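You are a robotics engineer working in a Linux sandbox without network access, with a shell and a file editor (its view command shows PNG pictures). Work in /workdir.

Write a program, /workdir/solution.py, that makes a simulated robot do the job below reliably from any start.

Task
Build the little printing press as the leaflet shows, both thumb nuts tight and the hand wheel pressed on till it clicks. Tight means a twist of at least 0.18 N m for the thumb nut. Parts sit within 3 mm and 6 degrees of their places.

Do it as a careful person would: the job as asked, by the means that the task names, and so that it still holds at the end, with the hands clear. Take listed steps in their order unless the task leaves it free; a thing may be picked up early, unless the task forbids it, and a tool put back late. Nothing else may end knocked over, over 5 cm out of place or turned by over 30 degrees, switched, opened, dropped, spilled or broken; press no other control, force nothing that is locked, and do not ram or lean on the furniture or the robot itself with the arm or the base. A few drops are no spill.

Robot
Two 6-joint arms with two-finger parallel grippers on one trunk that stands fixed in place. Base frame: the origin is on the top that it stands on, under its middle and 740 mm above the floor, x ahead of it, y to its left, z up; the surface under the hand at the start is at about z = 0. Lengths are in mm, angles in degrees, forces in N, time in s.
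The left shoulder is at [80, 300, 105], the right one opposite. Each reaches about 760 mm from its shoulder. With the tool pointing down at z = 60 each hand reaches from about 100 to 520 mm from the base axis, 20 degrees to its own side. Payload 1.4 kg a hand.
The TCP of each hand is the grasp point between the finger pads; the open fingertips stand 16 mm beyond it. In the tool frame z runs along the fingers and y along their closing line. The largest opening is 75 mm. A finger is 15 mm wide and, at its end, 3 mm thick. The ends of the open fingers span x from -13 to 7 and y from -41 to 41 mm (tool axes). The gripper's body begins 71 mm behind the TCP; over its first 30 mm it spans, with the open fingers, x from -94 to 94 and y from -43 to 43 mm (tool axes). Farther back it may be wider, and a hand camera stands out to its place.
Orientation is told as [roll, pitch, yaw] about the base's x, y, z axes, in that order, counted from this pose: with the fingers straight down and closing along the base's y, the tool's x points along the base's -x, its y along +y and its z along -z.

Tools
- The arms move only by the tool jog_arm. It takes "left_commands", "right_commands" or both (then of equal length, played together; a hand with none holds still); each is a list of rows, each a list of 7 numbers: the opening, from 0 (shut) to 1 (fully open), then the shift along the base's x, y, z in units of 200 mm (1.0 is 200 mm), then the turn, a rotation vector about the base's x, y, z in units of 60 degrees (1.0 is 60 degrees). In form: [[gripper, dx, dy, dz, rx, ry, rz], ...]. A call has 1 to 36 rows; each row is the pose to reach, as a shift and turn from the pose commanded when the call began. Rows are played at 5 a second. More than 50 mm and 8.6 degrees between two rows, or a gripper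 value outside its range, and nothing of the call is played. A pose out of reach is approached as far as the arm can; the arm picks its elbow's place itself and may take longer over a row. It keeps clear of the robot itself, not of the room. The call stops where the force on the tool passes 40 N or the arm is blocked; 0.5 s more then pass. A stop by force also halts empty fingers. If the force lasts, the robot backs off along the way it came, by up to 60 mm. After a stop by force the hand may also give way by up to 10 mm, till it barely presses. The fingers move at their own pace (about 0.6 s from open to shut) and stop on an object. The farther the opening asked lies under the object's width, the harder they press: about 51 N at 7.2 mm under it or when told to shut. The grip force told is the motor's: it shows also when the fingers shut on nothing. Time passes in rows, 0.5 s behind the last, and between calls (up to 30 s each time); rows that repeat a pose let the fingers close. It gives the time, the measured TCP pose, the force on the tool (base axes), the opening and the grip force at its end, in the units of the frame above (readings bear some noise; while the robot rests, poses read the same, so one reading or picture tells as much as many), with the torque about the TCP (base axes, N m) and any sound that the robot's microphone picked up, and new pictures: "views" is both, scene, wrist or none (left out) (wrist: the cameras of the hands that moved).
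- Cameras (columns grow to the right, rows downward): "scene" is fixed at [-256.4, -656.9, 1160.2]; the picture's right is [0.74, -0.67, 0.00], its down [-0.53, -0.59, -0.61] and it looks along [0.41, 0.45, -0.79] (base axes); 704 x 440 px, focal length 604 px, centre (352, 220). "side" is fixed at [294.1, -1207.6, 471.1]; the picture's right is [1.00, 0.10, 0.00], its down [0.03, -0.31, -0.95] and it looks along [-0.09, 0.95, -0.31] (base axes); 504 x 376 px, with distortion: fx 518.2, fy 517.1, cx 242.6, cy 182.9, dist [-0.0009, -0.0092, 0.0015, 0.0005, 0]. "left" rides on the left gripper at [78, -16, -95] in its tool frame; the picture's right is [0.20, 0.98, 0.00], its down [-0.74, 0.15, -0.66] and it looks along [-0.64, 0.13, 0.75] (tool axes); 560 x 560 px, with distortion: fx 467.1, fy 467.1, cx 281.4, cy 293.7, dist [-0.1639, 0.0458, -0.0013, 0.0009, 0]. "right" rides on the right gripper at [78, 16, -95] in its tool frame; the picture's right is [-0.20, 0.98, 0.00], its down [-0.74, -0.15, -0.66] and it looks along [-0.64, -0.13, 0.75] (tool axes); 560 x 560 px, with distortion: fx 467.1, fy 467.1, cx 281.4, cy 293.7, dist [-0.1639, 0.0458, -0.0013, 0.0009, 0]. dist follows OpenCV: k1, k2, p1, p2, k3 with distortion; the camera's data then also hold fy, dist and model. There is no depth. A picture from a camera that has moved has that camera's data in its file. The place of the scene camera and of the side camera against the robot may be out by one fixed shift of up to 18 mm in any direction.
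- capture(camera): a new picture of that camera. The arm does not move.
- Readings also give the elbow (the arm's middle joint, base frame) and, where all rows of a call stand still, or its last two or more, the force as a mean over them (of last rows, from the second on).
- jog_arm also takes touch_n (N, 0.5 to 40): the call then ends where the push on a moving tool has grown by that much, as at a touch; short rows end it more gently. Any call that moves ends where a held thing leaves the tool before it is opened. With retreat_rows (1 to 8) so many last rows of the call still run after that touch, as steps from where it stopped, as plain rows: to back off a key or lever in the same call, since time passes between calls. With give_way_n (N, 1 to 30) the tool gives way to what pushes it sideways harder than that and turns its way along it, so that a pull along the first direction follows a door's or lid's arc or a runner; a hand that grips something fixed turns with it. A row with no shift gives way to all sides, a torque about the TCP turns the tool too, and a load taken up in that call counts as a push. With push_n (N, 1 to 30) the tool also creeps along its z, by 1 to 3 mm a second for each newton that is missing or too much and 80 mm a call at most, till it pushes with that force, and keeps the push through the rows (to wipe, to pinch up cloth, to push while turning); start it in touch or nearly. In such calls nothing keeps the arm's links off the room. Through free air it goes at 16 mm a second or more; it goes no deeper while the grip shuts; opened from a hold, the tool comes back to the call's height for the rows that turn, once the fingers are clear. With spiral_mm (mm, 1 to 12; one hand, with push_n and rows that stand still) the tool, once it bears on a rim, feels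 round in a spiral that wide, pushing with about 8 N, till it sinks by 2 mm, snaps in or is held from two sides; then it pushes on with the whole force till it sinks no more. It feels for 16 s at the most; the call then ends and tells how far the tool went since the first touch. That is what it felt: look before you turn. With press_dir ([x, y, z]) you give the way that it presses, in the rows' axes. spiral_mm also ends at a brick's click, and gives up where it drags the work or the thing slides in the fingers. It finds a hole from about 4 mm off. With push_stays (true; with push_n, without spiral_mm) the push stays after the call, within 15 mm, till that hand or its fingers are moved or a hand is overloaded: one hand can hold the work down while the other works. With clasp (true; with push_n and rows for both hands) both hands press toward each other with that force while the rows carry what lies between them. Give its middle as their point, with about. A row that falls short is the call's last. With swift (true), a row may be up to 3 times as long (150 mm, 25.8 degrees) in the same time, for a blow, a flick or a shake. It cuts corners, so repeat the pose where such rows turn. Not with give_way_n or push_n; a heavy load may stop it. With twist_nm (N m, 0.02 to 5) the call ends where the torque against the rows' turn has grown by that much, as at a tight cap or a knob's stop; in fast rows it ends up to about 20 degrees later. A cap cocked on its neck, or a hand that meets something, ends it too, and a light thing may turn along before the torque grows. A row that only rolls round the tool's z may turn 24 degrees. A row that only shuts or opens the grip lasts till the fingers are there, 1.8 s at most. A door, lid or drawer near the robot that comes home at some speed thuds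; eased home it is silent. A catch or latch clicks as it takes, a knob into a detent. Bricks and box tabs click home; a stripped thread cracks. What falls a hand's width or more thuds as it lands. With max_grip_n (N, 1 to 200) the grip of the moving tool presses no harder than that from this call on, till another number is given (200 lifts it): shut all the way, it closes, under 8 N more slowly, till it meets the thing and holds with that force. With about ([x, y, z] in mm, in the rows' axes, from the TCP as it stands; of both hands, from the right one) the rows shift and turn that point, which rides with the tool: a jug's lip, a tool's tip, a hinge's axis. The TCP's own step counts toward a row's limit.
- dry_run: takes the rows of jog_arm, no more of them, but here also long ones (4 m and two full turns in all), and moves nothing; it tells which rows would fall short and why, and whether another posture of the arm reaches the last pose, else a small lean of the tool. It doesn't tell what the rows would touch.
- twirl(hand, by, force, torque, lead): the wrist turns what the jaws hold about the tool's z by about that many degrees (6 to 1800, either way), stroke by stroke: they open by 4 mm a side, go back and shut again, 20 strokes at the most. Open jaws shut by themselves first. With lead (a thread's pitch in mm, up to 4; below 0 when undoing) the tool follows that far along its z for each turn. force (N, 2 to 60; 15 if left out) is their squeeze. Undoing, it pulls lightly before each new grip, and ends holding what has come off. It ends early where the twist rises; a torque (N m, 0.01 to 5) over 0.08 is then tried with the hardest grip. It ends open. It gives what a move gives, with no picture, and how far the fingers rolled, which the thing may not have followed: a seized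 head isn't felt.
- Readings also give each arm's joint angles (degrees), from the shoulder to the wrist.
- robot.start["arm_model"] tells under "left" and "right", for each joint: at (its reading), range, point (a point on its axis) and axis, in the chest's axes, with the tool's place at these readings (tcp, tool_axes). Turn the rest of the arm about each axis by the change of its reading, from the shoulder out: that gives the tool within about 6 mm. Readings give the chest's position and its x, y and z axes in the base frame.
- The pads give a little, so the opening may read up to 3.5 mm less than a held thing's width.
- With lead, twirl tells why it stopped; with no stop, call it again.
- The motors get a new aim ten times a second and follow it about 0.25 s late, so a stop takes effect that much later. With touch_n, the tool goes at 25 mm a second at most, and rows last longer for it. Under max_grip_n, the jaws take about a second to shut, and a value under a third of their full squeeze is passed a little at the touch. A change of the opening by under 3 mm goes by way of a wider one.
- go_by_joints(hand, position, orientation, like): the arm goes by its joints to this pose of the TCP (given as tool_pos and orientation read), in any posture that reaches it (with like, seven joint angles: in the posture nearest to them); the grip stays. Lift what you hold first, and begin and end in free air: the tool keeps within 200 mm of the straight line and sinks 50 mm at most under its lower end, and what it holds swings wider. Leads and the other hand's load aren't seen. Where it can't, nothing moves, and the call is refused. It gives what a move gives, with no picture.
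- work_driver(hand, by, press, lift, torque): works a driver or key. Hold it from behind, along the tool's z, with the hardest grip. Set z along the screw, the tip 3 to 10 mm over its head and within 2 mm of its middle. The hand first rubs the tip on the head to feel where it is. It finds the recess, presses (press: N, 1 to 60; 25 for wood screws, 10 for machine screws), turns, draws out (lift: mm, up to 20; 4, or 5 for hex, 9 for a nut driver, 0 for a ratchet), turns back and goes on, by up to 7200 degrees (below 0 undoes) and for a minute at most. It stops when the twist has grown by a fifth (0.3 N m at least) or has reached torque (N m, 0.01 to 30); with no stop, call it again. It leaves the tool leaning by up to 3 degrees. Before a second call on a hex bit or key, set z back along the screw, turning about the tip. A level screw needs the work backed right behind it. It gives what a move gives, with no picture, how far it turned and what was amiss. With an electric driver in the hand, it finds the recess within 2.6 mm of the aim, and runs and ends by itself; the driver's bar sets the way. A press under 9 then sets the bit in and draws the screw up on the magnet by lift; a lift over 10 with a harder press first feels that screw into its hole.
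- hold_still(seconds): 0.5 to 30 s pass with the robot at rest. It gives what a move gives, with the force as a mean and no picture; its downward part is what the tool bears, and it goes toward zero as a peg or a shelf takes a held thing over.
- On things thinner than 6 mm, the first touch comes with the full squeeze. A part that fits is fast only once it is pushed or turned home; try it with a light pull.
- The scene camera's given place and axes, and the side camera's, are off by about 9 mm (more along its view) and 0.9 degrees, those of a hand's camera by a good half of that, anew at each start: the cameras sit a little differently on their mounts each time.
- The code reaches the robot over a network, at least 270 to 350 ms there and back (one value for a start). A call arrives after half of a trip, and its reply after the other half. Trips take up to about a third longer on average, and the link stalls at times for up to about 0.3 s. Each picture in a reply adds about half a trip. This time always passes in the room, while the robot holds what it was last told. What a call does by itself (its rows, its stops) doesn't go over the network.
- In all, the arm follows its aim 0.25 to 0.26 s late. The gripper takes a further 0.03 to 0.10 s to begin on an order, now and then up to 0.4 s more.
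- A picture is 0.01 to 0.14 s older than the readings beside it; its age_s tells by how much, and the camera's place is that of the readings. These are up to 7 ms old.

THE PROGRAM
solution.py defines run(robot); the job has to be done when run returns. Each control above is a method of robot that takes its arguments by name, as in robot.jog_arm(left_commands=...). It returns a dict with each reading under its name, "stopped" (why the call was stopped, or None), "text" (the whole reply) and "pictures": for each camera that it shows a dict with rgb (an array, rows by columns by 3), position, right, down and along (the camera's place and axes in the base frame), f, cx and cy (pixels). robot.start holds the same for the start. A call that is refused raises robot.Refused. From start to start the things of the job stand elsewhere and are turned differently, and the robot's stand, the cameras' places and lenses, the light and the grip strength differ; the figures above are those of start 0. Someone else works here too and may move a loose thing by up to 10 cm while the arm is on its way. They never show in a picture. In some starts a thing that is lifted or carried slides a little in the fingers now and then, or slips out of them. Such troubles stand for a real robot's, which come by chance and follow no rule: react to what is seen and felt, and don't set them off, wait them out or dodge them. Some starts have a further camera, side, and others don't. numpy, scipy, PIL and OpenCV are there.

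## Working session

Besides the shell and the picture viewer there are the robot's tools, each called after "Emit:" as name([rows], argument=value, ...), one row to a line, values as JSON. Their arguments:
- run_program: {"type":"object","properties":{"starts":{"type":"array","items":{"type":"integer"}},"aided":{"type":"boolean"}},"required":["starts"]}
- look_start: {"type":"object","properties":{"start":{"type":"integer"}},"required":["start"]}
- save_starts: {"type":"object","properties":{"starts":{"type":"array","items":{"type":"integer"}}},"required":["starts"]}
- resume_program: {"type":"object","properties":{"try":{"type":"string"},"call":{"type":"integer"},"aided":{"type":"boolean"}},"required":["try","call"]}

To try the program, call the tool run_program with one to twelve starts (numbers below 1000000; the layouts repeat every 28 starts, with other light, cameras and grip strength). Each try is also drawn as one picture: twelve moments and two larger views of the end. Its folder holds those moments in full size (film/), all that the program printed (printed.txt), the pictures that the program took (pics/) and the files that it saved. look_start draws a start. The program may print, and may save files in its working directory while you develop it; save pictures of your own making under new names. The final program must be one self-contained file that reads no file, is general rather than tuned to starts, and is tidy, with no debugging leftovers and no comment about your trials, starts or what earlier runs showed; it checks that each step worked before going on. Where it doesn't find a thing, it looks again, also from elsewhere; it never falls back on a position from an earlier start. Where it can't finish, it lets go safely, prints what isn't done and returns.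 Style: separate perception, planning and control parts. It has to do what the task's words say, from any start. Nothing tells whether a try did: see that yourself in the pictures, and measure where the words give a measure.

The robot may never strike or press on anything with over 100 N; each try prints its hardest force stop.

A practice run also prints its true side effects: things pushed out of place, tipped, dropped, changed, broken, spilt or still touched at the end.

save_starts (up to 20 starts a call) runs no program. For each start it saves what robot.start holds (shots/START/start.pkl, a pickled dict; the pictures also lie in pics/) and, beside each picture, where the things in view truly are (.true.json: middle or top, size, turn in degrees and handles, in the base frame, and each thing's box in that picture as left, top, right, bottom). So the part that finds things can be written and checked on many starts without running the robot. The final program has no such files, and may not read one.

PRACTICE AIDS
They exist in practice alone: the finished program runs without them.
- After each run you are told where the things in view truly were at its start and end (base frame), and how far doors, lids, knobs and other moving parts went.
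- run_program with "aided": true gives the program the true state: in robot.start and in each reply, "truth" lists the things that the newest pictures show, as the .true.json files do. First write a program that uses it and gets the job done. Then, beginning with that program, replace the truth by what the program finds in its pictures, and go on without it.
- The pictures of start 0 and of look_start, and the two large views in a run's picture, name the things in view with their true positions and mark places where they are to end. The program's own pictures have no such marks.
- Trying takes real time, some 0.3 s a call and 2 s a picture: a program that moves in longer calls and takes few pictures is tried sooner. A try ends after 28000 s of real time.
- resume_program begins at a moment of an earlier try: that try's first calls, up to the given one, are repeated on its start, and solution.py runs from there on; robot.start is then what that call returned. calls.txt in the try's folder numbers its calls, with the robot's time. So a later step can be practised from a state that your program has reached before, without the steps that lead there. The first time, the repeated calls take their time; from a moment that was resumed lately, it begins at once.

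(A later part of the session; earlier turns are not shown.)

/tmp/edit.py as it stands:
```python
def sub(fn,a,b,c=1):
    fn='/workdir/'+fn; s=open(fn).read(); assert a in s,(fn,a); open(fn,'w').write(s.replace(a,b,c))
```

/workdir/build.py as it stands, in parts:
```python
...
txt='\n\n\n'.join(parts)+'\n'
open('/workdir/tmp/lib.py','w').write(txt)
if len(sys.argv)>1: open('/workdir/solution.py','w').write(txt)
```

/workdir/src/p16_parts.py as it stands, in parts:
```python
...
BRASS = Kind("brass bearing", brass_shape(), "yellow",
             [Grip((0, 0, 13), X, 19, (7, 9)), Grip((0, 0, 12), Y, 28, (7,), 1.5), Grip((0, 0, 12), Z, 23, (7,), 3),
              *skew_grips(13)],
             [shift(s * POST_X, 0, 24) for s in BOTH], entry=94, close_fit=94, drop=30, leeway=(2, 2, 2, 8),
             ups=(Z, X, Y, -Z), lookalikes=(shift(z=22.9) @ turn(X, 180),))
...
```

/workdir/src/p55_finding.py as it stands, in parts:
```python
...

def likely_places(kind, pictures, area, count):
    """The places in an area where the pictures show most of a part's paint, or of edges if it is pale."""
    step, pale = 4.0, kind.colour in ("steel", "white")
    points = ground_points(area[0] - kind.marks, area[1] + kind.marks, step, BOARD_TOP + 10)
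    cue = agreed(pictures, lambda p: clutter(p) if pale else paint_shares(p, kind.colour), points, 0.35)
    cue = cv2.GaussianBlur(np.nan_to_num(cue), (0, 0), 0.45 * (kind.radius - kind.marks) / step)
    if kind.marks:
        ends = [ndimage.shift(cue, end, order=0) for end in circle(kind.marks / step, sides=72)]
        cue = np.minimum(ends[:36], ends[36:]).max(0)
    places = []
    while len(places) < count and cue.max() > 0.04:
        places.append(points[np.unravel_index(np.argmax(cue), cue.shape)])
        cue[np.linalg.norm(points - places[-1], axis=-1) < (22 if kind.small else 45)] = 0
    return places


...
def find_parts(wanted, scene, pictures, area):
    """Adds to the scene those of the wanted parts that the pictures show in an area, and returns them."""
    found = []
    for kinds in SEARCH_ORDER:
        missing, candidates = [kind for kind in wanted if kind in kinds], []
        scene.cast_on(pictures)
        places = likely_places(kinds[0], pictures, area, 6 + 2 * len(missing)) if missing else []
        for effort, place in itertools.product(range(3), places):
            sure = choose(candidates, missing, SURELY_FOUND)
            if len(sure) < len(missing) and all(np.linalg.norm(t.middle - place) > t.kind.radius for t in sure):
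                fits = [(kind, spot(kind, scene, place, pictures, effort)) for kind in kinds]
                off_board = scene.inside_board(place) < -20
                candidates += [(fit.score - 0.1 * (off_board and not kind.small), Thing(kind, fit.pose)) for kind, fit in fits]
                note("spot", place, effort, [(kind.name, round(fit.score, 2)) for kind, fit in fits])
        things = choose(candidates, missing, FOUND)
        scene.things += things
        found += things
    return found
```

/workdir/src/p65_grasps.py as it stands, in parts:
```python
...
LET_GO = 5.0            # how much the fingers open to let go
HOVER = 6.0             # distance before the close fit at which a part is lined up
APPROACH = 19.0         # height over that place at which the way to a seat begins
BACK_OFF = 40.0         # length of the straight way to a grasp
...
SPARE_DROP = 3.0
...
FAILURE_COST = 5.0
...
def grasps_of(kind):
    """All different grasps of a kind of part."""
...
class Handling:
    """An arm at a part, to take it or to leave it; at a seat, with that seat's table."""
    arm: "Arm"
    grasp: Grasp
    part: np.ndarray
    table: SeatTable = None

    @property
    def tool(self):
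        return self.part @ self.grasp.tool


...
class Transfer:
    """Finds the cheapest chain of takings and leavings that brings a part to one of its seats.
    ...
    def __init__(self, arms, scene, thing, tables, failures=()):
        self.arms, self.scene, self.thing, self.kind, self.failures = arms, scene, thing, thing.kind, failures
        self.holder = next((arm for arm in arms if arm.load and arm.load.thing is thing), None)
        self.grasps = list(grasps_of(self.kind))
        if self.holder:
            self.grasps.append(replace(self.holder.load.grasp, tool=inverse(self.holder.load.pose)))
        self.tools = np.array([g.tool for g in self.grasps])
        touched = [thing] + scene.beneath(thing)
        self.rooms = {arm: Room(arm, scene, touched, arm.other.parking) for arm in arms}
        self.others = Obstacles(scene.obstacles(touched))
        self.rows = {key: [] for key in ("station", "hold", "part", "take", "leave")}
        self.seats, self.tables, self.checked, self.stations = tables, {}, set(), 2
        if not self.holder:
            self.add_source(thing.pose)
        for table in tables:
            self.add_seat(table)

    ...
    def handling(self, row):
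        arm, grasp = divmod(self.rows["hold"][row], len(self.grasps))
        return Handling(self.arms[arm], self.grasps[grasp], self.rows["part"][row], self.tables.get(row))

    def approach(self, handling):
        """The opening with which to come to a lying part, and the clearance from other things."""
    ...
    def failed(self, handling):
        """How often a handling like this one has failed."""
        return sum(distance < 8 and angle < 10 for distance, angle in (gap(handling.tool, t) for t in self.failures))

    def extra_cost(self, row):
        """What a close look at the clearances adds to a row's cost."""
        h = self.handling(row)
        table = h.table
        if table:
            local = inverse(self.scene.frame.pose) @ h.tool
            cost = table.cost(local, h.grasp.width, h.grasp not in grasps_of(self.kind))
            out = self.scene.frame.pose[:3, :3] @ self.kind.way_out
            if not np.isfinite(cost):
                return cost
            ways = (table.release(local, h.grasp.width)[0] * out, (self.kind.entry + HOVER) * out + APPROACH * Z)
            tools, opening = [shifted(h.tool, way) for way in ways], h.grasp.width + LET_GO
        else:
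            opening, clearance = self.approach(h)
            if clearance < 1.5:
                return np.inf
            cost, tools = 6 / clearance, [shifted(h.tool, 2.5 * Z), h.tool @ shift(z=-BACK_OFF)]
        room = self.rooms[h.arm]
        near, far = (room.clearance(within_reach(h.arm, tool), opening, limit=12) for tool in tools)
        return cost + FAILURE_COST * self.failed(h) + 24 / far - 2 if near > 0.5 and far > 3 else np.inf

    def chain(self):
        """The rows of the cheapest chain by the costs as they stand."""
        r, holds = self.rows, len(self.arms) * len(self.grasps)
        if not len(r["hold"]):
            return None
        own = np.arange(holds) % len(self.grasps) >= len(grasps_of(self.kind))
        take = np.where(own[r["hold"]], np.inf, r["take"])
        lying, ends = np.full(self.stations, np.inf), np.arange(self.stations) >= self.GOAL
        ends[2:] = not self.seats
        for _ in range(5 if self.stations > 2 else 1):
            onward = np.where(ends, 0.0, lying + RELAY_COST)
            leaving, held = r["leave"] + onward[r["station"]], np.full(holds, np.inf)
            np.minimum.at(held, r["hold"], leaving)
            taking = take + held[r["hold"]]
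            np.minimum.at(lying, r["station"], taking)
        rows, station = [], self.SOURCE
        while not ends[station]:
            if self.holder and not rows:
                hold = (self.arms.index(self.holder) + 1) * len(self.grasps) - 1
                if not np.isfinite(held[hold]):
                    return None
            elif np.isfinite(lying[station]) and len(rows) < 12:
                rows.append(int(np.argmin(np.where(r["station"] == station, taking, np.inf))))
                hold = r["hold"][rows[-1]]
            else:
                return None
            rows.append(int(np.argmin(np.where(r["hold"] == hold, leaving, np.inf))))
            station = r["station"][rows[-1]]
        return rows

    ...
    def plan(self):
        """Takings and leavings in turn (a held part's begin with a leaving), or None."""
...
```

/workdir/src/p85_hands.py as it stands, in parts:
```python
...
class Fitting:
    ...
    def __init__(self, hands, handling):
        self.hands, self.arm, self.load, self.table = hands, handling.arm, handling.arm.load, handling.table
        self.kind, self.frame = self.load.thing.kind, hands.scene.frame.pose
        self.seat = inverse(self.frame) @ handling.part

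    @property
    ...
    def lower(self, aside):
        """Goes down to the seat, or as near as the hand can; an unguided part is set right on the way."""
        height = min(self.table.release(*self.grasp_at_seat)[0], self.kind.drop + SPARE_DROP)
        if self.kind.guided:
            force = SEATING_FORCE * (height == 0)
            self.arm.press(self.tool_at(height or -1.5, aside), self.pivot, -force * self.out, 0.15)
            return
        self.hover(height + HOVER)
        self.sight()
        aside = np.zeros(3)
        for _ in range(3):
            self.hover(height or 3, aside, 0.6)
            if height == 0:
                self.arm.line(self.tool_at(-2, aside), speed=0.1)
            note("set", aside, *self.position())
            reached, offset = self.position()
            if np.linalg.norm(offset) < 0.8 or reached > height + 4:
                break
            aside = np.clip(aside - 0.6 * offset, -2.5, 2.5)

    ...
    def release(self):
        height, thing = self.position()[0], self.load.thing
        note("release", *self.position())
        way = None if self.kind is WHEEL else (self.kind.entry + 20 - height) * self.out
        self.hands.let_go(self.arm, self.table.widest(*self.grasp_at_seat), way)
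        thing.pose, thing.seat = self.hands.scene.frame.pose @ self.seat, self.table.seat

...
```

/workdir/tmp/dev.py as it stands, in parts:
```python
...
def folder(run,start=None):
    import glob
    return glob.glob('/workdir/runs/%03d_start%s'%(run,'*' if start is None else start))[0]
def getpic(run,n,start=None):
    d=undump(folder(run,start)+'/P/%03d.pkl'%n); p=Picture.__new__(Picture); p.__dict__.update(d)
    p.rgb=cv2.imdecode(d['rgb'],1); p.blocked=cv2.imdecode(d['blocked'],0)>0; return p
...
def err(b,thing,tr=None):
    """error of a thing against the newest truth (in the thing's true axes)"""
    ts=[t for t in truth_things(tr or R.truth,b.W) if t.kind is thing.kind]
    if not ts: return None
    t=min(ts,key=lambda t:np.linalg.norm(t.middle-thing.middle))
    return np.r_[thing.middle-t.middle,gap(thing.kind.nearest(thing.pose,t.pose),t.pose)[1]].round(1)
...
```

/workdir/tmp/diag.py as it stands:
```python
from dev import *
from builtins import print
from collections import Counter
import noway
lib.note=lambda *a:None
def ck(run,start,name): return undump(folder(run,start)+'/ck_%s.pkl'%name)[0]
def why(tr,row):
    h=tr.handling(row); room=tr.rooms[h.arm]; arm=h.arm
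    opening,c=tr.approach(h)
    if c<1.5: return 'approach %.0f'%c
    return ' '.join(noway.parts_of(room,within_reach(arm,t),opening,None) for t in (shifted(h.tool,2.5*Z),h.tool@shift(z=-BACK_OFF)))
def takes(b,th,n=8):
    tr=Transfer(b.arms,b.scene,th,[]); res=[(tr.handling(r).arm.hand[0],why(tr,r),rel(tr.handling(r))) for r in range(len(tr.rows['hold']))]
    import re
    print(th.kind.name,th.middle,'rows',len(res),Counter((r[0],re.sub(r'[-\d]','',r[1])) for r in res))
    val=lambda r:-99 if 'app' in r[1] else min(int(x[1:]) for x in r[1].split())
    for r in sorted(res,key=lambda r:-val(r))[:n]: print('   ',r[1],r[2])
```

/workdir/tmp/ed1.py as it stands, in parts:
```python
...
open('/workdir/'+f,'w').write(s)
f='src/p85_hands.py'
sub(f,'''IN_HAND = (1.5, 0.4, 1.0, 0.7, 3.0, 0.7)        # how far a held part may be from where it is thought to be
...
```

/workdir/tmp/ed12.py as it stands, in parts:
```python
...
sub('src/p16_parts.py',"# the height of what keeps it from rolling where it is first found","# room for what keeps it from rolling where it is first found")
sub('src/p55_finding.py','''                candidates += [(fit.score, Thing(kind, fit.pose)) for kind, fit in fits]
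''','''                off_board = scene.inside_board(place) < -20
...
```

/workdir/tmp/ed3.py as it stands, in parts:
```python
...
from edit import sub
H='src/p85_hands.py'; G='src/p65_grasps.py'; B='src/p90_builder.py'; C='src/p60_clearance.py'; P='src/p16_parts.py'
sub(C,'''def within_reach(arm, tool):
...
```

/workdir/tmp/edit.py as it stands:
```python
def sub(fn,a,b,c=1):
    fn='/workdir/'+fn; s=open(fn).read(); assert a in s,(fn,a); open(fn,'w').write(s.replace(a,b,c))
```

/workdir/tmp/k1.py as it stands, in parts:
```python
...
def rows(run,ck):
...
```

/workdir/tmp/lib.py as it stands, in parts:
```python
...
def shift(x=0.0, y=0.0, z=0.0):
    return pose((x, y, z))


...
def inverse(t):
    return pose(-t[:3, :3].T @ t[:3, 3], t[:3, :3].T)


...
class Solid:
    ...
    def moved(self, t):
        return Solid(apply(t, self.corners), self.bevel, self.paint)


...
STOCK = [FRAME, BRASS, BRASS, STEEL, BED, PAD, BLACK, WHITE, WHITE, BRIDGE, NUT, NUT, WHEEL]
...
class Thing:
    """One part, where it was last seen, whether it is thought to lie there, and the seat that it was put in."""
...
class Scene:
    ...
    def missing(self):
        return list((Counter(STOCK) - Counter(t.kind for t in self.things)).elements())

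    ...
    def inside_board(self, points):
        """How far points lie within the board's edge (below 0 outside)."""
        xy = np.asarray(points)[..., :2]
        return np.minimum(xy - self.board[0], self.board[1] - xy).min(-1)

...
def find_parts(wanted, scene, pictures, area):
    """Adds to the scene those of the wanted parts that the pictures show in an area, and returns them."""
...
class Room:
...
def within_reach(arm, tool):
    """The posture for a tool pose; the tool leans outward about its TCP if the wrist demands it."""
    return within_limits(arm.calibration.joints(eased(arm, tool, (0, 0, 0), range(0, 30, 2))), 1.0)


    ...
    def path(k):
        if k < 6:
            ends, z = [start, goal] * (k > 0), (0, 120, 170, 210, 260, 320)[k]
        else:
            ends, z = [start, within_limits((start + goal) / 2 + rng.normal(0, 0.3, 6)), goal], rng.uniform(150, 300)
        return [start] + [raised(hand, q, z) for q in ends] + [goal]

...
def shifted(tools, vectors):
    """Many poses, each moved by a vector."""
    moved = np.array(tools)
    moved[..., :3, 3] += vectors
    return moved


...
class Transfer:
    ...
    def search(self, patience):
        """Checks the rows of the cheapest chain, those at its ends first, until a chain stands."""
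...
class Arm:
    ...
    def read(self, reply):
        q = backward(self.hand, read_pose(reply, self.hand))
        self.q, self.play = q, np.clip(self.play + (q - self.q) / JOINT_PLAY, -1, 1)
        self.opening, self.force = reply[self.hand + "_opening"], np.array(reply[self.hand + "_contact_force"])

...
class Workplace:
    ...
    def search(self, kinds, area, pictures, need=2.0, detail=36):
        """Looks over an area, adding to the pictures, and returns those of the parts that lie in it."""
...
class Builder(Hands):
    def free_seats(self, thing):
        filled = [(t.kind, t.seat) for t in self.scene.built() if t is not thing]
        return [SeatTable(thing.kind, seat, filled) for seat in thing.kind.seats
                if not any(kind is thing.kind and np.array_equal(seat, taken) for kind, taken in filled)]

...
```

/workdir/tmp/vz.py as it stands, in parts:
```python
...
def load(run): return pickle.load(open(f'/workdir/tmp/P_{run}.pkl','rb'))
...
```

```bash
cd /workdir; cat src/p40_fitting.py; grep -A40 "BEGIN hand0" runs/036_start197/dev.txt | cut -c1-200 | grep -v tap | head -20
```

```text
# =============================================================================
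# PERCEPTION: fitting solid models to the edges in pictures
# =============================================================================

@dataclass
class Outline:
    """The points of a model's edges that a picture should show."""
    points: np.ndarray
    pixels: np.ndarray
    normal: np.ndarray
    slopes: np.ndarray
    contour: np.ndarray


def outline(shape, t, picture, creases=True):
    """The visible edge points of a shape at pose t, and how its shift and turn move them across the edge."""
    eye = apply(inverse(t), picture.pose[:3, 3])
    view = unit(eye - shape.points)
    f1, f2, along = ((view * v).sum(1) for v in (shape.n1, shape.n2, shape.tangent))
    facing = (f1 * f2 < 0) | (shape.crease & creases & (np.minimum(f1, f2) > 0))
    chosen = np.flatnonzero(facing & (np.abs(along) < 0.97))
    points, tangent, n1, n2 = shape.points[chosen], shape.tangent[chosen], shape.n1[chosen], shape.n2[chosen]
    view, contour = view[chosen], (f1 * f2 < 0)[chosen]
    across = unit(np.cross(tangent, view))
    across *= np.where((across * (n1 + n2)).sum(1) < 0, -1.0, 1.0)[:, None]
    rounded = np.where(contour[:, None], across, unit(n1 + n2)) - (n1 + n2) / (1 + (n1 * n2).sum(1))[:, None]
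    world = apply(t, points + shape.bevel[chosen, None] * rounded)
    across, tangent = across @ t[:3, :3].T, tangent @ t[:3, :3].T
    pixels, ahead, aside = picture.project(np.stack([world, world + 0.1 * tangent, world + 0.1 * across]))
    normal = unit((ahead - pixels) @ [[0, 1], [-1, 0]])
    scale = ((aside - pixels) * normal).sum(1) * 10
    normal, scale = normal * np.sign(scale)[:, None], np.abs(scale)
    keep = np.flatnonzero(picture.frames(pixels, 4))
    keep = keep[~shape.hides(eye, points[keep], -0.15)]
    keep = keep[~picture.hides(world[keep], but=(shape, t))]
    slopes = np.c_[across, np.cross(world - t[:3, 3], across)] * scale[:, None]
    return Outline(world[keep], pixels[keep], normal[keep], slopes[keep], contour[keep])


def edge_peaks(picture, line, reach):
    """The three clearest edges across each outline point: their offsets (pixels) and strengths (0 to 1)."""
    step = 0.5 if reach < 5 else 1.0
    offsets = np.arange(-reach - 1.5 * step, reach + 2 * step, step)
    across = line.pixels[:, None] + offsets[:, None] * line.normal[:, None]
    along = (line.normal @ [[0, 1], [-1, 0]])[:, None]
    profile = sum(sample(picture.smooth, across + d * along) for d in (-1.5, 0, 1.5)) / 3
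    change = np.diff(profile, axis=1) / step
    grey = change.mean(2, keepdims=True)
    level = profile.mean((1, 2))[:, None] + 20
    strength = np.sqrt(grey[..., 0] ** 2 + 3 * ((change - grey) ** 2).sum(2)) / level
    before, here, after = strength[:, :-2], strength[:, 1:-1], strength[:, 2:]
    place = (offsets[1:-2] + step / 2) + step * (after - before) / np.maximum(2 * (2 * here - before - after), 1e-9)
    clear = np.where((here > before) & (here >= after), np.maximum(here - 0.008, 0), 0)
    best = np.argsort(-clear, axis=1)[:, :3]
    clear = np.take_along_axis(clear, best, 1)
    worth = clear / (clear + 0.015) * np.sqrt(clear / (clear[:, :1] + 1e-9))
    return np.where(clear > 0, np.take_along_axis(place, best, 1), 0.0), worth


@dataclass
class Fit:
    """A fitted pose, the share of its outline that the pictures bear out, and how many outline points they show."""
    pose: np.ndarray
    score: float = 0.0
    support: int = 0
    in_doubt: bool = False


def belief(spread, frame=np.eye(4)):
    """The information of standard deviations (mm, degrees) along and about the axes of a frame."""
    axes = np.kron(np.eye(2), frame[:3, :3])
    return axes @ np.diag((np.asarray(spread, float) * RADIANS) ** -2.0) @ axes.T


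def fit_shape(shape, guess, pictures, prior, reaches=(10, 6, 3, 2), expected=None):
    """Fits a shape's pose to the pictures; the prior is about the expected pose, else about the guess."""
    expected = guess if expected is None else expected
    t, result = guess, Fit(guess)
    for reach in reaches:
        lines = [(p, outline(shape, t, p)) for p in pictures]
        lines = [(p, line) for p, line in lines if len(line.points) > 3]
        if sum(len(line.points) for _, line in lines) < 16:
            return Fit(guess)
        offsets, worth = (np.vstack(a) for a in zip(*[edge_peaks(p, line, reach) for p, line in lines]))
        slopes = np.vstack([line.slopes for _, line in lines])
        trust = np.concatenate([np.where(line.contour, 1.0, 0.4) for _, line in lines])
        density = min(1.0, 150 * len(lines) / len(slopes))
        step, pull = np.zeros(6), prior @ difference(t, expected)
        for width in reach * np.array([0.8, 0.6, 0.45, 0.35, 0.3]):
            miss = offsets - (slopes @ step)[:, None]
            chance = worth * np.exp(-0.5 * (miss / width) ** 2)
            chance *= (trust / (chance.sum(1) + 0.25))[:, None] * density / (0.3 + width) ** 2
            information = (slopes.T * chance.sum(1)) @ slopes + prior
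            step = np.linalg.solve(information, slopes.T @ (chance * offsets).sum(1) + pull)
        t = displaced(t, step)
        borne = (worth * np.exp(-0.5 * ((offsets - (slopes @ step)[:, None]) / 0.9) ** 2)).max(1)
        result = Fit(t, float(borne @ trust / trust.sum()), len(slopes))
    return result


def fit_around(shape, expected, pictures, prior, enough=0.62):
    """Fits from the expected pose and, unless that is borne out well, from starts spread around it."""
    best = fit_shape(shape, expected, pictures, prior)
    if best.score < enough:
        units = RADIANS * np.repeat([1, 2.5], 3)
        values, axes = np.linalg.eigh(np.linalg.inv(prior) / np.outer(units, units))
        for k, times in itertools.product((-1, -2, -3), (1.3, -1.3)):
            step = times * np.sqrt(values[k]) * axes[:, k] * units
            fit = fit_shape(shape, displaced(expected, step), pictures, prior, (14, 8, 4, 2), expected)
            best = fit if fit.score > best.score + 0.02 else best
    return best


def fit_unless_moved(shape, expected, pictures, narrow, wide, enough=0.62):
    """Fits with a narrow prior, and with a wide one if that fails and the wide one does clearly better."""
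    fit = fit_around(shape, expected, pictures, narrow, enough)
    moved = fit_around(shape, expected, pictures, wide) if fit.score < 0.5 else fit
    return moved if moved.score > fit.score + 0.08 else fit
[669 253/2378s] BEGIN hand0
[676 257/2393s]  p140 examine hand wheel 2 0.59 443 [-0.1 -0.3 -0.2 -0.5 -6.   0.3]
[678 260/2401s]  p141 examine hand wheel 3 0.54 649 [-0.1 -0.2  0.1 -0.2  0.7  0.3]
[678 261/2402s]  p141 plan ['r tcp[ 301. -282.   41.] lean8 w54 q[  2.   0. 122.  54.   6.  93.] g[14.  0.  8.]', 'r tcp[112. 128.  97.] lean8 w54 q[ 85.  40.  54.  81. -10. -92.] g[14.  0.  8.]']
[681 261/2409s]  p142 pregrasp 0.54 264 [ 0.1  0.3  0.1 -0.4  0.2 -0.2]
[685 261/2413s]  p142 closed 53.2 54 [ 0.8 -0.5 -0.6 -0.2 -0.1 -0. ]
[688 262/2418s]  p143 in hand 0.43 223 [-0.4  0.   0.2  0.1  0.8 -0.2] 53.2
[688 262/2418s]  p143 plan ['r tcp[112. 128.  97.] lean8 w54 q[ 84.  40.  54.  81. -11. -92.] g[14. -0.  8.]']
[692 264/2435s]  p144 in hand 0.43 222 [ 0.2  0.  -0.4 -0.  -0.3  0. ] 53.2
[692 264/2435s]  p144 frame 0.0 0 [0. 0. 0. 0. 0. 0.]
[698 264/2443s]  p145 in hand 0.45 115 [-0.7  0.5  1.5  0.2  1.3 -0.1] 53.2
[698 264/2443s]  p145 frame 0.0 0 [0. 0. 0. 0. 0. 0.]
[704 265/2450s]  p146 in hand 0.44 107 [-0.1 -0.   0.1  0.1 -0.4 -0.2] 53.2
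[704 265/2450s]  p146 frame 0.0 0 [0. 0. 0. 0. 0. 0.]
[734 267/2515s]  p147 in hand 0.45 104 [-0.   0.1 -0.   0.   0.1  0.1] 53.2
[734 268/2515s]  p147 frame 0.0 0 [0. 0. 0. 0. 0. 0.]
[753 270/2562s]  p148 in hand 0.42 102 [-0.1 -0.   0.1 -0.  -0.1  0. ] 53.2
[753 270/2562s]  p148 frame 0.0 0 [0. 0. 0. 0. 0. 0.]
[779 273/2623s]  p149 in hand 0.43 104 [ 0.1  0.  -0.1  0.   0.2 -0. ] 53.2
[779 273/2623s]  p149 frame 0.0 0 [0. 0. 0. 0. 0. 0.]
```

```bash
cd /workdir; grep -A75 "BEGIN hand0" runs/036_start197/dev.txt | cut -c1-170 | grep -v "in hand\|frame 0.0" | sed -n 8,70p; for f in runs/03[1-6]_*; do [ -f $f/dev.txt ] && awk -v f=$f '/BEGIN hand0/{on=1} on&&/ tap /{n++} on&&/ frame 0/{s=s" "$(6)} END{if(on) print f,"taps",n,substr(s,1,30)}' $f/dev.txt; done | sed 's/runs.//' | column -c 200
```

```text
[710 266/2462s]  p146 tap [ 0.  0. -0.] 5.6 -0.8 [0.  1.1 1.7]
[717 266/2479s]  p146 tap [ 0.  -0.3 -0.5] 5.6 -1.1 [0. 0. 2.]
[723 266/2494s]  p146 tap [ 0.  -0.3 -1.1] 5.6 -1.3 [ 0.   0.5 -0.1]
[728 267/2507s]  p146 tap [-0.  -0.8 -0.9] 5.6 -1.1 [0.  0.1 0.1]
[739 268/2527s]  p147 tap [ 0.  -1.3 -1.2] 5.7 -1.2 [ 0.  -1.1 -0.7]
[745 268/2540s]  p147 tap [-0.  -1.  -0.3] 5.7 -1.1 [ 0.  -0.4  1.7]
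[747 269/2548s]  p147 tap [-0.  -1.1 -0.9] 5.7 -1.0 [ 0.  -0.4  0.9]
[749 269/2555s]  p147 tap [ 0.  -0.6 -2.3] 5.7 -1.1 [ 0.  -0.6 -1. ]
[757 271/2572s]  p148 tap [-0.  -1.1 -1.2] 5.7 -1.2 [ 0.  -0.4  0.8]
[763 271/2587s]  p148 tap [ 0.  -0.1 -2.4] 5.6 -1.1 [ 0.   0.5 -1.4]
[769 272/2603s]  p148 tap [-0.   0.4 -0.8] 5.6 -1.4 [0.  1.3 0.8]
[775 272/2616s]  p148 tap [ 0.  -1.4 -1.5] 5.7 -1.3 [ 0.  -0.8 -0.9]
[785 274/2636s]  p149 tap [-0.  -1.6 -1. ] 5.7 -1.3 [ 0.  -1.1 -0.9]
[787 274/2644s]  p149 tap [-0.  -1.5 -0.7] 5.7 -1.3 [ 0.  -0.8 -0.8]
[793 274/2657s]  p149 tap [-0.  -1.5 -0.4] 5.7 -1.5 [ 0.  -0.6 -0.5]
[797 275/2670s]  p149 tap [ 0.   0.5 -0.7] 5.6 -1.6 [0.  1.5 1.2]
[807 276/2690s]  p150 tap [ 0.   0.5 -1.2] 5.6 -11.8 [0.  1.1 1.6]
[809 276/2697s]  p150 press 2.0 0.11 [0.  1.5 1.8] []
[810 276/2700s]  p150 press 4.0 -0.43 [0.  2.1 2. ] []
[811 276/2703s]  p150 press 6.0 -1.21 [0.  2.2 1.8] []
[812 276/2706s]  p150 press 8.0 -2.14 [0.  2.7 1.5] []
[813 276/2708s]  p150 press 10.0 -3.2 [0.  3.2 1.5] []
[814 276/2711s]  p150 press 12.0 -4.15 [0.  3.7 1.5] []
[815 276/2714s]  p150 press 14.0 -4.93 [0.  3.7 1.4] []
[816 276/2720s]   !! the hand wheel does not click
[818 276/2725s]  p150 pull 2.62
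[819 276/2727s] PRINT Setback with the hand wheel: the hand wheel does not click.
[827 278/2760s]  p152 examine frame 2 0.82 270 [ 0.2 -0.2 -0.1  0.   0.   0.3]
[827 278/2760s]  p152 plan ['r tcp[101. 127.  97.] lean9 w54 q[ 85.  39.  55.  81. -12. -92.] g[25.  1.  8.]']
[847 283/2809s]  p155 tap [ 0.  0. -0.] 5.4 -2.3 [0.  0.6 2.4]
[850 283/2817s]  p155 tap [ 0.  -0.2 -0.7] 5.4 -14.0 [0.  0.8 1.2]
[852 284/2823s]  p155 press 2.0 -3.52 [0.  1.  1.6] []
[853 284/2825s]  p155 press 4.0 -5.39 [0.  1.3 0.2] ['snap']
[854 284/2828s]  p155 before creep -2.58 [0.  0.8 0.5]
[859 284/2842s]  p155 crept -0.5 [ 0.   0.3 -0.2] 8.45
[859 284/2842s]  p155 release -0.5 [ 0.   0.3 -0.2]
[869 288/2866s]  p157 examine hand wheel 2 0.56 339 [-0.4  0.5 -0.4 -0.  -0.   0.5]
[869 288/2866s]  p157 sits [ 0.4 -0.4 -0.4] 0.49
[869 288/2866s] DONE hand0 [0.  0.1 0. ] rss 422
[869 288/2866s] CK hand0 call 869
[874 294/2883s]  p159 examine bed 2 0.78 497 [-0.  -0.1 -0.1  0.1 -0.1  0.2]
[879 298/2898s]  p161 examine felt pad 2 0.9 197 [ -0.8  -0.2  -0.    0.2   0.1 179.7]
[879 298/2898s]  p161 review bed [-0.6 -1.3  0. ] 0.03 felt pad [1.  1.6 0.4] 0.46
[879 298/2898s] PRINT The press is built.
[882 298/2904s] END brass[-1.0,-0.2,-0.5]/-1/0 white[0.0,-0.2,-0.5]/0/0 brass[-1.0,0.2,0.5]/0/0 white[-0.0,0.2,-0.5]/0/0 steel[-1.0,-0.0,0.0]/0/90 black[-0.0,0.2,0.0]/-0/bash: column: command not found
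```

```bash
cd /workdir; export OMP_NUM_THREADS=1; sed -n 1,50p src/p16_parts.py | sed -n 14,50p; cat > tmp/ed40.py <<'E'
import sys; sys.path.insert(0,'/workdir/tmp')
from edit import sub
f='src/p65_grasps.py'
s=open('/workdir/'+f).read()
a=s.index('    def extra_cost(self, row):'); b=s.index('    def chain(self):')
new='''    def room_cost(self, handling, near, far, opening):
        """A cost for the arm's clearance with the tool at the part and where its way there begins."""
        arm = handling.arm
        if self.rooms[arm].clearance(within_reach(arm, near), opening, limit=12) <= 0.5:
            return np.inf
        clearance = self.rooms[arm].clearance(within_reach(arm, far), opening, limit=12)
        return FAILURE_COST * self.failed(handling) + 24 / clearance - 2 if clearance > 3 else np.inf

    def seat_cost(self, row):
        """Where the arm has no room to go all the way, the part is to be let go higher up."""
        h, frame, kind = self.handling(row), self.scene.frame.pose, self.kind
        at_seat, out = (inverse(frame) @ h.tool, h.grasp.width), frame[:3, :3] @ kind.way_out
        cost = h.table.cost(*at_seat, held=h.grasp not in grasps_of(kind))
        if np.isfinite(cost):
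            least, far = h.table.release(*at_seat)[0], shifted(h.tool, (kind.entry + HOVER) * out + APPROACH * Z)
            for short in np.linspace(0, kind.drop - least, 1 + int(max(kind.drop - least, 0) / 5)):
                extra = self.room_cost(h, shifted(h.tool, (least + short) * out), far, h.grasp.width + LET_GO)
                if np.isfinite(extra):
                    self.heights[row] = (least + short) * (short > 0)
                    return cost + extra + np.sqrt(2 * short)
        return np.inf

    def extra_cost(self, row):
        """What a close look at the clearances adds to a row's cost."""
        if row in self.tables:
            return self.seat_cost(row)
        h = self.handling(row)
        opening, clearance = self.approach(h)
        if clearance < 1.5:
            return np.inf
        return 6 / clearance + self.room_cost(h, shifted(h.tool, 2.5 * Z), h.tool @ shift(z=-BACK_OFF), opening)

'''
open('/workdir/'+f,'w').write(s[:a]+new+s[b:])
sub(f,'''at a seat, with that seat's table."""''','''at a seat, with that seat's table and the least height there."""''')
sub(f,"    table: SeatTable = None\n","    table: SeatTable = None\n    height: float = 0.0\n")
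sub(f,"self.seats, self.tables, self.checked, self.stations = tables, {}, set(), 2","self.seats, self.tables, self.heights, self.checked, self.stations = tables, {}, {}, set(), 2")
sub(f,"return Handling(self.arms[arm], self.grasps[grasp], self.rows[\"part\"][row], self.tables.get(row))",
 "return Handling(self.arms[arm], self.grasps[grasp], self.rows[\"part\"][row], self.tables.get(row),\n                        self.heights.get(row, 0.0))")
f='src/p85_hands.py'
sub(f,"self.seat = inverse(self.frame) @ handling.part\n","self.seat, self.least_height = inverse(self.frame) @ handling.part, handling.height\n")
sub(f,"height = min(self.table.release(*self.grasp_at_seat)[0], self.kind.drop + SPARE_DROP)","height = np.clip(self.table.release(*self.grasp_at_seat)[0], self.least_height, self.kind.drop + SPARE_DROP)")
sub('src/p40_fitting.py',"moved.score > fit.score + 0.08 else fit","moved.score > fit.score + 0.06 + 5 / (moved.support + 1) else fit")
f='src/p55_finding.py'
sub(f,"def likely_places(kind, pictures, area, count):","def likely_places(kind, scene, pictures, area, count):")
sub(f,"""    places = []
    while len(places) < count""","""    cue[(np.clip(points[..., :2], *area) != points[..., :2]).any(-1)] = 0
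    cue[unlikely(kind, scene, points)] *= 0.25
    places = []
    while len(places) < count""")
sub(f,"def likely_places(",'''def unlikely(kind, scene, points):
    """Large parts are seldom found off the board, where the robot's feet and the table's edge may look like them."""
    return (scene.inside_board(points) < -20) & (not kind.small)


def likely_places(''')
sub(f,"likely_places(kinds[0], pictures,","likely_places(kinds[0], scene, pictures,")
sub(f,"""                off_board = scene.inside_board(place) < -20
                candidates += [(fit.score - 0.1 * (off_board and not kind.small), Thing(kind, fit.pose)) for kind, fit in fits]
""","""                candidates += [(fit.score - 0.1 * unlikely(kind, scene, place), Thing(kind, fit.pose)) for kind, fit in fits]
""")
E
python3 tmp/ed40.py; python3 build.py; cat > tmp/g5.py <<'E'
import sys; sys.path.insert(0,'/workdir/tmp')
from diag import *
from builtins import print
b=ck(36,212,'brass0')
th=[t for t in b.scene.things if t.kind is BRASS and t.seat is None][0]
tr=Transfer(b.arms,b.scene,th,b.free_seats(th)); pl=tr.plan(); print(pl and [(rel(h),h.height) for h in pl])
print([(tr.handling(r).arm.hand[0],round(tr.extra_cost(r),1),tr.heights.get(r)) for r in tr.tables if np.isfinite(tr.extra_cost(r))])
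E
python3 tmp/g5.py; ls tmp/*.py | tr '\n' ' ' | sed 's/tmp.//g'; grep -l "find_parts" tmp/*.py
```

```text
    """A place for the pads: its middle, the closing line, and how far the fingertips pass it.

    A skew grip holds a part by two of its edges: good enough to move it, not to build it in.
    """
    point: tuple
    across: np.ndarray
    width: float
    leads: tuple
    cost: float = 0.0
    cost_at_seat: float = 0.0
    skew: bool = False


@dataclass(eq=False)
class Kind:
    """A kind of part. Its seats are poses in the frame, reached along the direction opposite to way_out."""
    name: str
    shape: Shape
    colour: str
    grips: list
    seats: list = ()
    entry: float = 0.0              # distance from the seat at which it first has to be in line
    close_fit: float = None         # distance from the seat at which the close fit begins
    sink: float = 3.0               # how far it sinks into the close fit before it surely is in
    drop: float = 4.0               # distance from the seat at which it may be let go
    guided: bool = True             # whether the frame leads it all the way to its seat
    leeway: tuple = (2, 2, 2, 4)    # how far from its seat it may be found along x, y and z, and at what angle
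    slides: bool = False            # whether it lies loose in its seat, so that it can be slid into place
    lies_on: "Kind" = None          # the flat part that bears it there
    chocks: float = 0.0             # room for what keeps it from rolling where it is first found
    alike: tuple = HALF_TURN        # turns that leave it as it is
    round_about: np.ndarray = None
    ups: tuple = (Z,)               # its axes that can point up when it rests, the usual one first
    way_out: np.ndarray = field(default_factory=Z.copy)
    marks: float = 0.0              # how far to either side of its middle it stands out most
    lookalikes: tuple = ()          # moves that leave it nearly as it is

[('l tcp[187. 467.  26.] lean0 w19 q[ 37.  -3. 131.  56.   2.  74.] g[-0.  1. 20.]', 0.0), ('l tcp[128. 195.  50.] lean0 w19 q[-60. -21. 139.  67.   3.  30.] g[-0.  1. 20.]', np.float64(25.0))]
[('l', np.float64(6.7), np.float64(24.0)), ('l', np.float64(6.3), np.float64(25.0)), ('r', np.float64(2.2), np.float64(0.0)), ('r', np.float64(5.7), np.float64(10.0)), ('r', np.float64(4.7), np.float64(14.25)), ('r', np.float64(2.5), np.float64(0.0)), ('r', np.float64(6.0), np.float64(13.8)), ('r', np.float64(5.1), np.float64(14.25))]
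base.py c1.py c2.py c3.py d1.py d10.py d11.py d12.py d13.py d14.py d15.py d16.py d17.py d18.py d19.py d2.py d20.py d21.py d22.py d3.py d4.py d5.py d6.py d7.py d8.py d9.py d_fing.py d_frame.py d_frame2.py d_parts.py d_wheel.py dev.py diag.py dims.py e1.py e2.py e3.py e4.py e5.py e6.py e7.py e8.py e9.py ed1.py ed12.py ed2.py ed3.py ed4.py ed40.py edit.py ex.py ex2.py f1.py f2.py f3.py f4.py f5.py full.py g1.py g2.py g3.py g4.py g5.py g6.py h1.py h2.py h3.py hand.py hist.py k1.py kin.py leaf.py lg.py lib.py lib_032.py mock.py mock0.py mock1.py noway.py o1.py o2.py rect.py s1.py s2.py s3.py s4.py s5.py show.py sol_build.py sv.py t1.py t10.py t11.py t12.py t13.py t14.py t15.py t16.py t17.py t2.py t20.py t3.py t4.py t5.py t6.py t7.py t8.py t9.py tab.py tru.py tru_patch.py v1.py v2.py v3.py v4.py v5.py v6.py v7.py v8.py v9.py vz.py w1.py wrapper.py tmp/f1.py
tmp/lib.py
tmp/lib_032.py
```

```bash
cd /workdir; export OMP_NUM_THREADS=1; cat > tmp/g7.py <<'E'
"""re-run find_parts on first-survey pictures"""
import sys,re,glob; sys.path.insert(0,'/workdir/tmp')
from diag import *
from builtins import print
from multiprocessing import Pool
def one(a):
    run,st=a; b=ck(run,st,'stock'); txt=open(folder(run,st)+'/dev.txt').read(); n=int(re.search(r'\[(\d+) [^\n]*spot',txt)[1])
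    P=[]
    for k in range(200):
        p=getpic(run,k,st)
        if p.call>n: break
        P.append(p)
    old=b.scene.things; b.scene.things=[]; t0=time.process_time()
    find_parts(STOCK,b.scene,P,b.area)
    tr=pickle.load(open('/workdir/tmp/T.pkl','rb'))[st%28]
    errs=[(t.kind.name,round(float(np.linalg.norm(err(b,t,tr)[:3])))) for t in b.scene.things]
    return '%d %d cpu %.0f missing %s wrong %s'%(st,st%28,time.process_time()-t0,[k.name for k in b.scene.missing()],[e for e in errs if e[1]>8])
if __name__=='__main__':
    with Pool(2) as p:
        for o in p.imap(one,[(int(sys.argv[1]),int(f.split('start')[1])) for f in sorted(glob.glob('/workdir/runs/%03d_*'%int(sys.argv[1])))]): print(o,flush=True)
E
timeout 570 python3 tmp/g7.py 36; grep -n -A8 "^def err" tmp/dev.py
```

```text
197 1 cpu 83 missing [] wrong [('black roller', 22)]
198 2 cpu 60 missing [] wrong []
199 3 cpu 54 missing [] wrong []
203 7 cpu 60 missing [] wrong []
204 8 cpu 56 missing [] wrong []
205 9 cpu 93 missing [] wrong []
207 11 cpu 54 missing [] wrong []
212 16 cpu 198 missing ['thumb nut'] wrong []
213 17 cpu 68 missing [] wrong []
215 19 cpu 124 missing [] wrong []
219 23 cpu 43 missing [] wrong []
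222 26 cpu 42 missing [] wrong []
76:def err(b,thing,tr=None):
77-    """error of a thing against the newest truth (in the thing's true axes)"""
78-    ts=[t for t in truth_things(tr or R.truth,b.W) if t.kind is thing.kind]
79-    if not ts: return None
80-    t=min(ts,key=lambda t:np.linalg.norm(t.middle-thing.middle))
81-    return np.r_[thing.middle-t.middle,gap(thing.kind.nearest(thing.pose,t.pose),t.pose)[1]].round(1)
82-def seeded(b):
83-    b.W=truth_to_world(b.arms[0].calibration,R.start); n=int(os.getcwd().split('start')[-1])%28
84-    tr=pickle.load(open('/workdir/tmp/T.pkl','rb'))[n]; seed(b.scene,tr,b.W)
```

```bash
cd /workdir; export OMP_NUM_THREADS=1; cat > tmp/g8.py <<'E'
import pickle,glob,numpy as np
T=pickle.load(open('tmp/T.pkl','rb')); N=0
for f in sorted(glob.glob('runs/02[69]_*')+glob.glob('runs/03[0126]_*')):
    try: log=pickle.load(open(f+'/log.pkl','rb'))
    except Exception: continue
    if len(log)<150: continue
    N+=1; st=int(f.split('start')[1]); init=[t for t in T[st%28] if 'centre' in t and t['name'] not in('grey work board','leaflet')]
    touched=set(); out=[]; seen=set()
    for n,name,k,r in log:
        for h in('left','right'):
            if h+'_tool_pos' in r and r[h+'_opening']<70 and r[h+'_grasp_force']>5:
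                for i,t in enumerate(init):
                    if np.linalg.norm(np.array(t['centre'])-r[h+'_tool_pos'])<(110 if 'bed' in t['name'] else 60): touched.add(i)
        for t in r.get('truth') or []:
            c=[i for i,u in enumerate(init) if u['name']==t['name']]
            if not c or 'centre' not in t: continue
            d=[np.linalg.norm(np.array(init[i]['centre'])-t['centre']) for i in c]; i=c[int(np.argmin(d))]
            if 20<min(d)<150 and not(set(c)&touched) and i not in seen and t['centre'][2]<80: seen.add(i); out.append((n,t['name'][:11],init[i]['centre'][:2],t['centre'][:2],round(min(d))))
    if out: print(f[5:],*out[:2])
print(N)
E
python3 tmp/g8.py | cut -c1-190
```

```text
029_start86 (105, 'thumb nut', [182.0, 191.0], [210.0, 238.0], 55)
029_start91 (509, 'thumb nut', [454.0, -347.0], [516.0, -283.0], 89)
030_start122 (71, 'brass lower', [446.0, 214.0], [383.0, 245.0], 70) (113, 'brass lower', [459.0, 9.0], [347.0, 68.0], 135)
031_start140 (73, 'brass lower', [302.0, 461.0], [357.0, 443.0], 58)
032_start177 (70, 'brass lower', [233.0, 329.0], [194.0, 352.0], 45)
032_start182 (289, 'red felt pa', [417.0, 392.0], [417.0, 392.0], 40)
032_start186 (75, 'brass lower', [469.0, 70.0], [492.0, 118.0], 53)
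64
```

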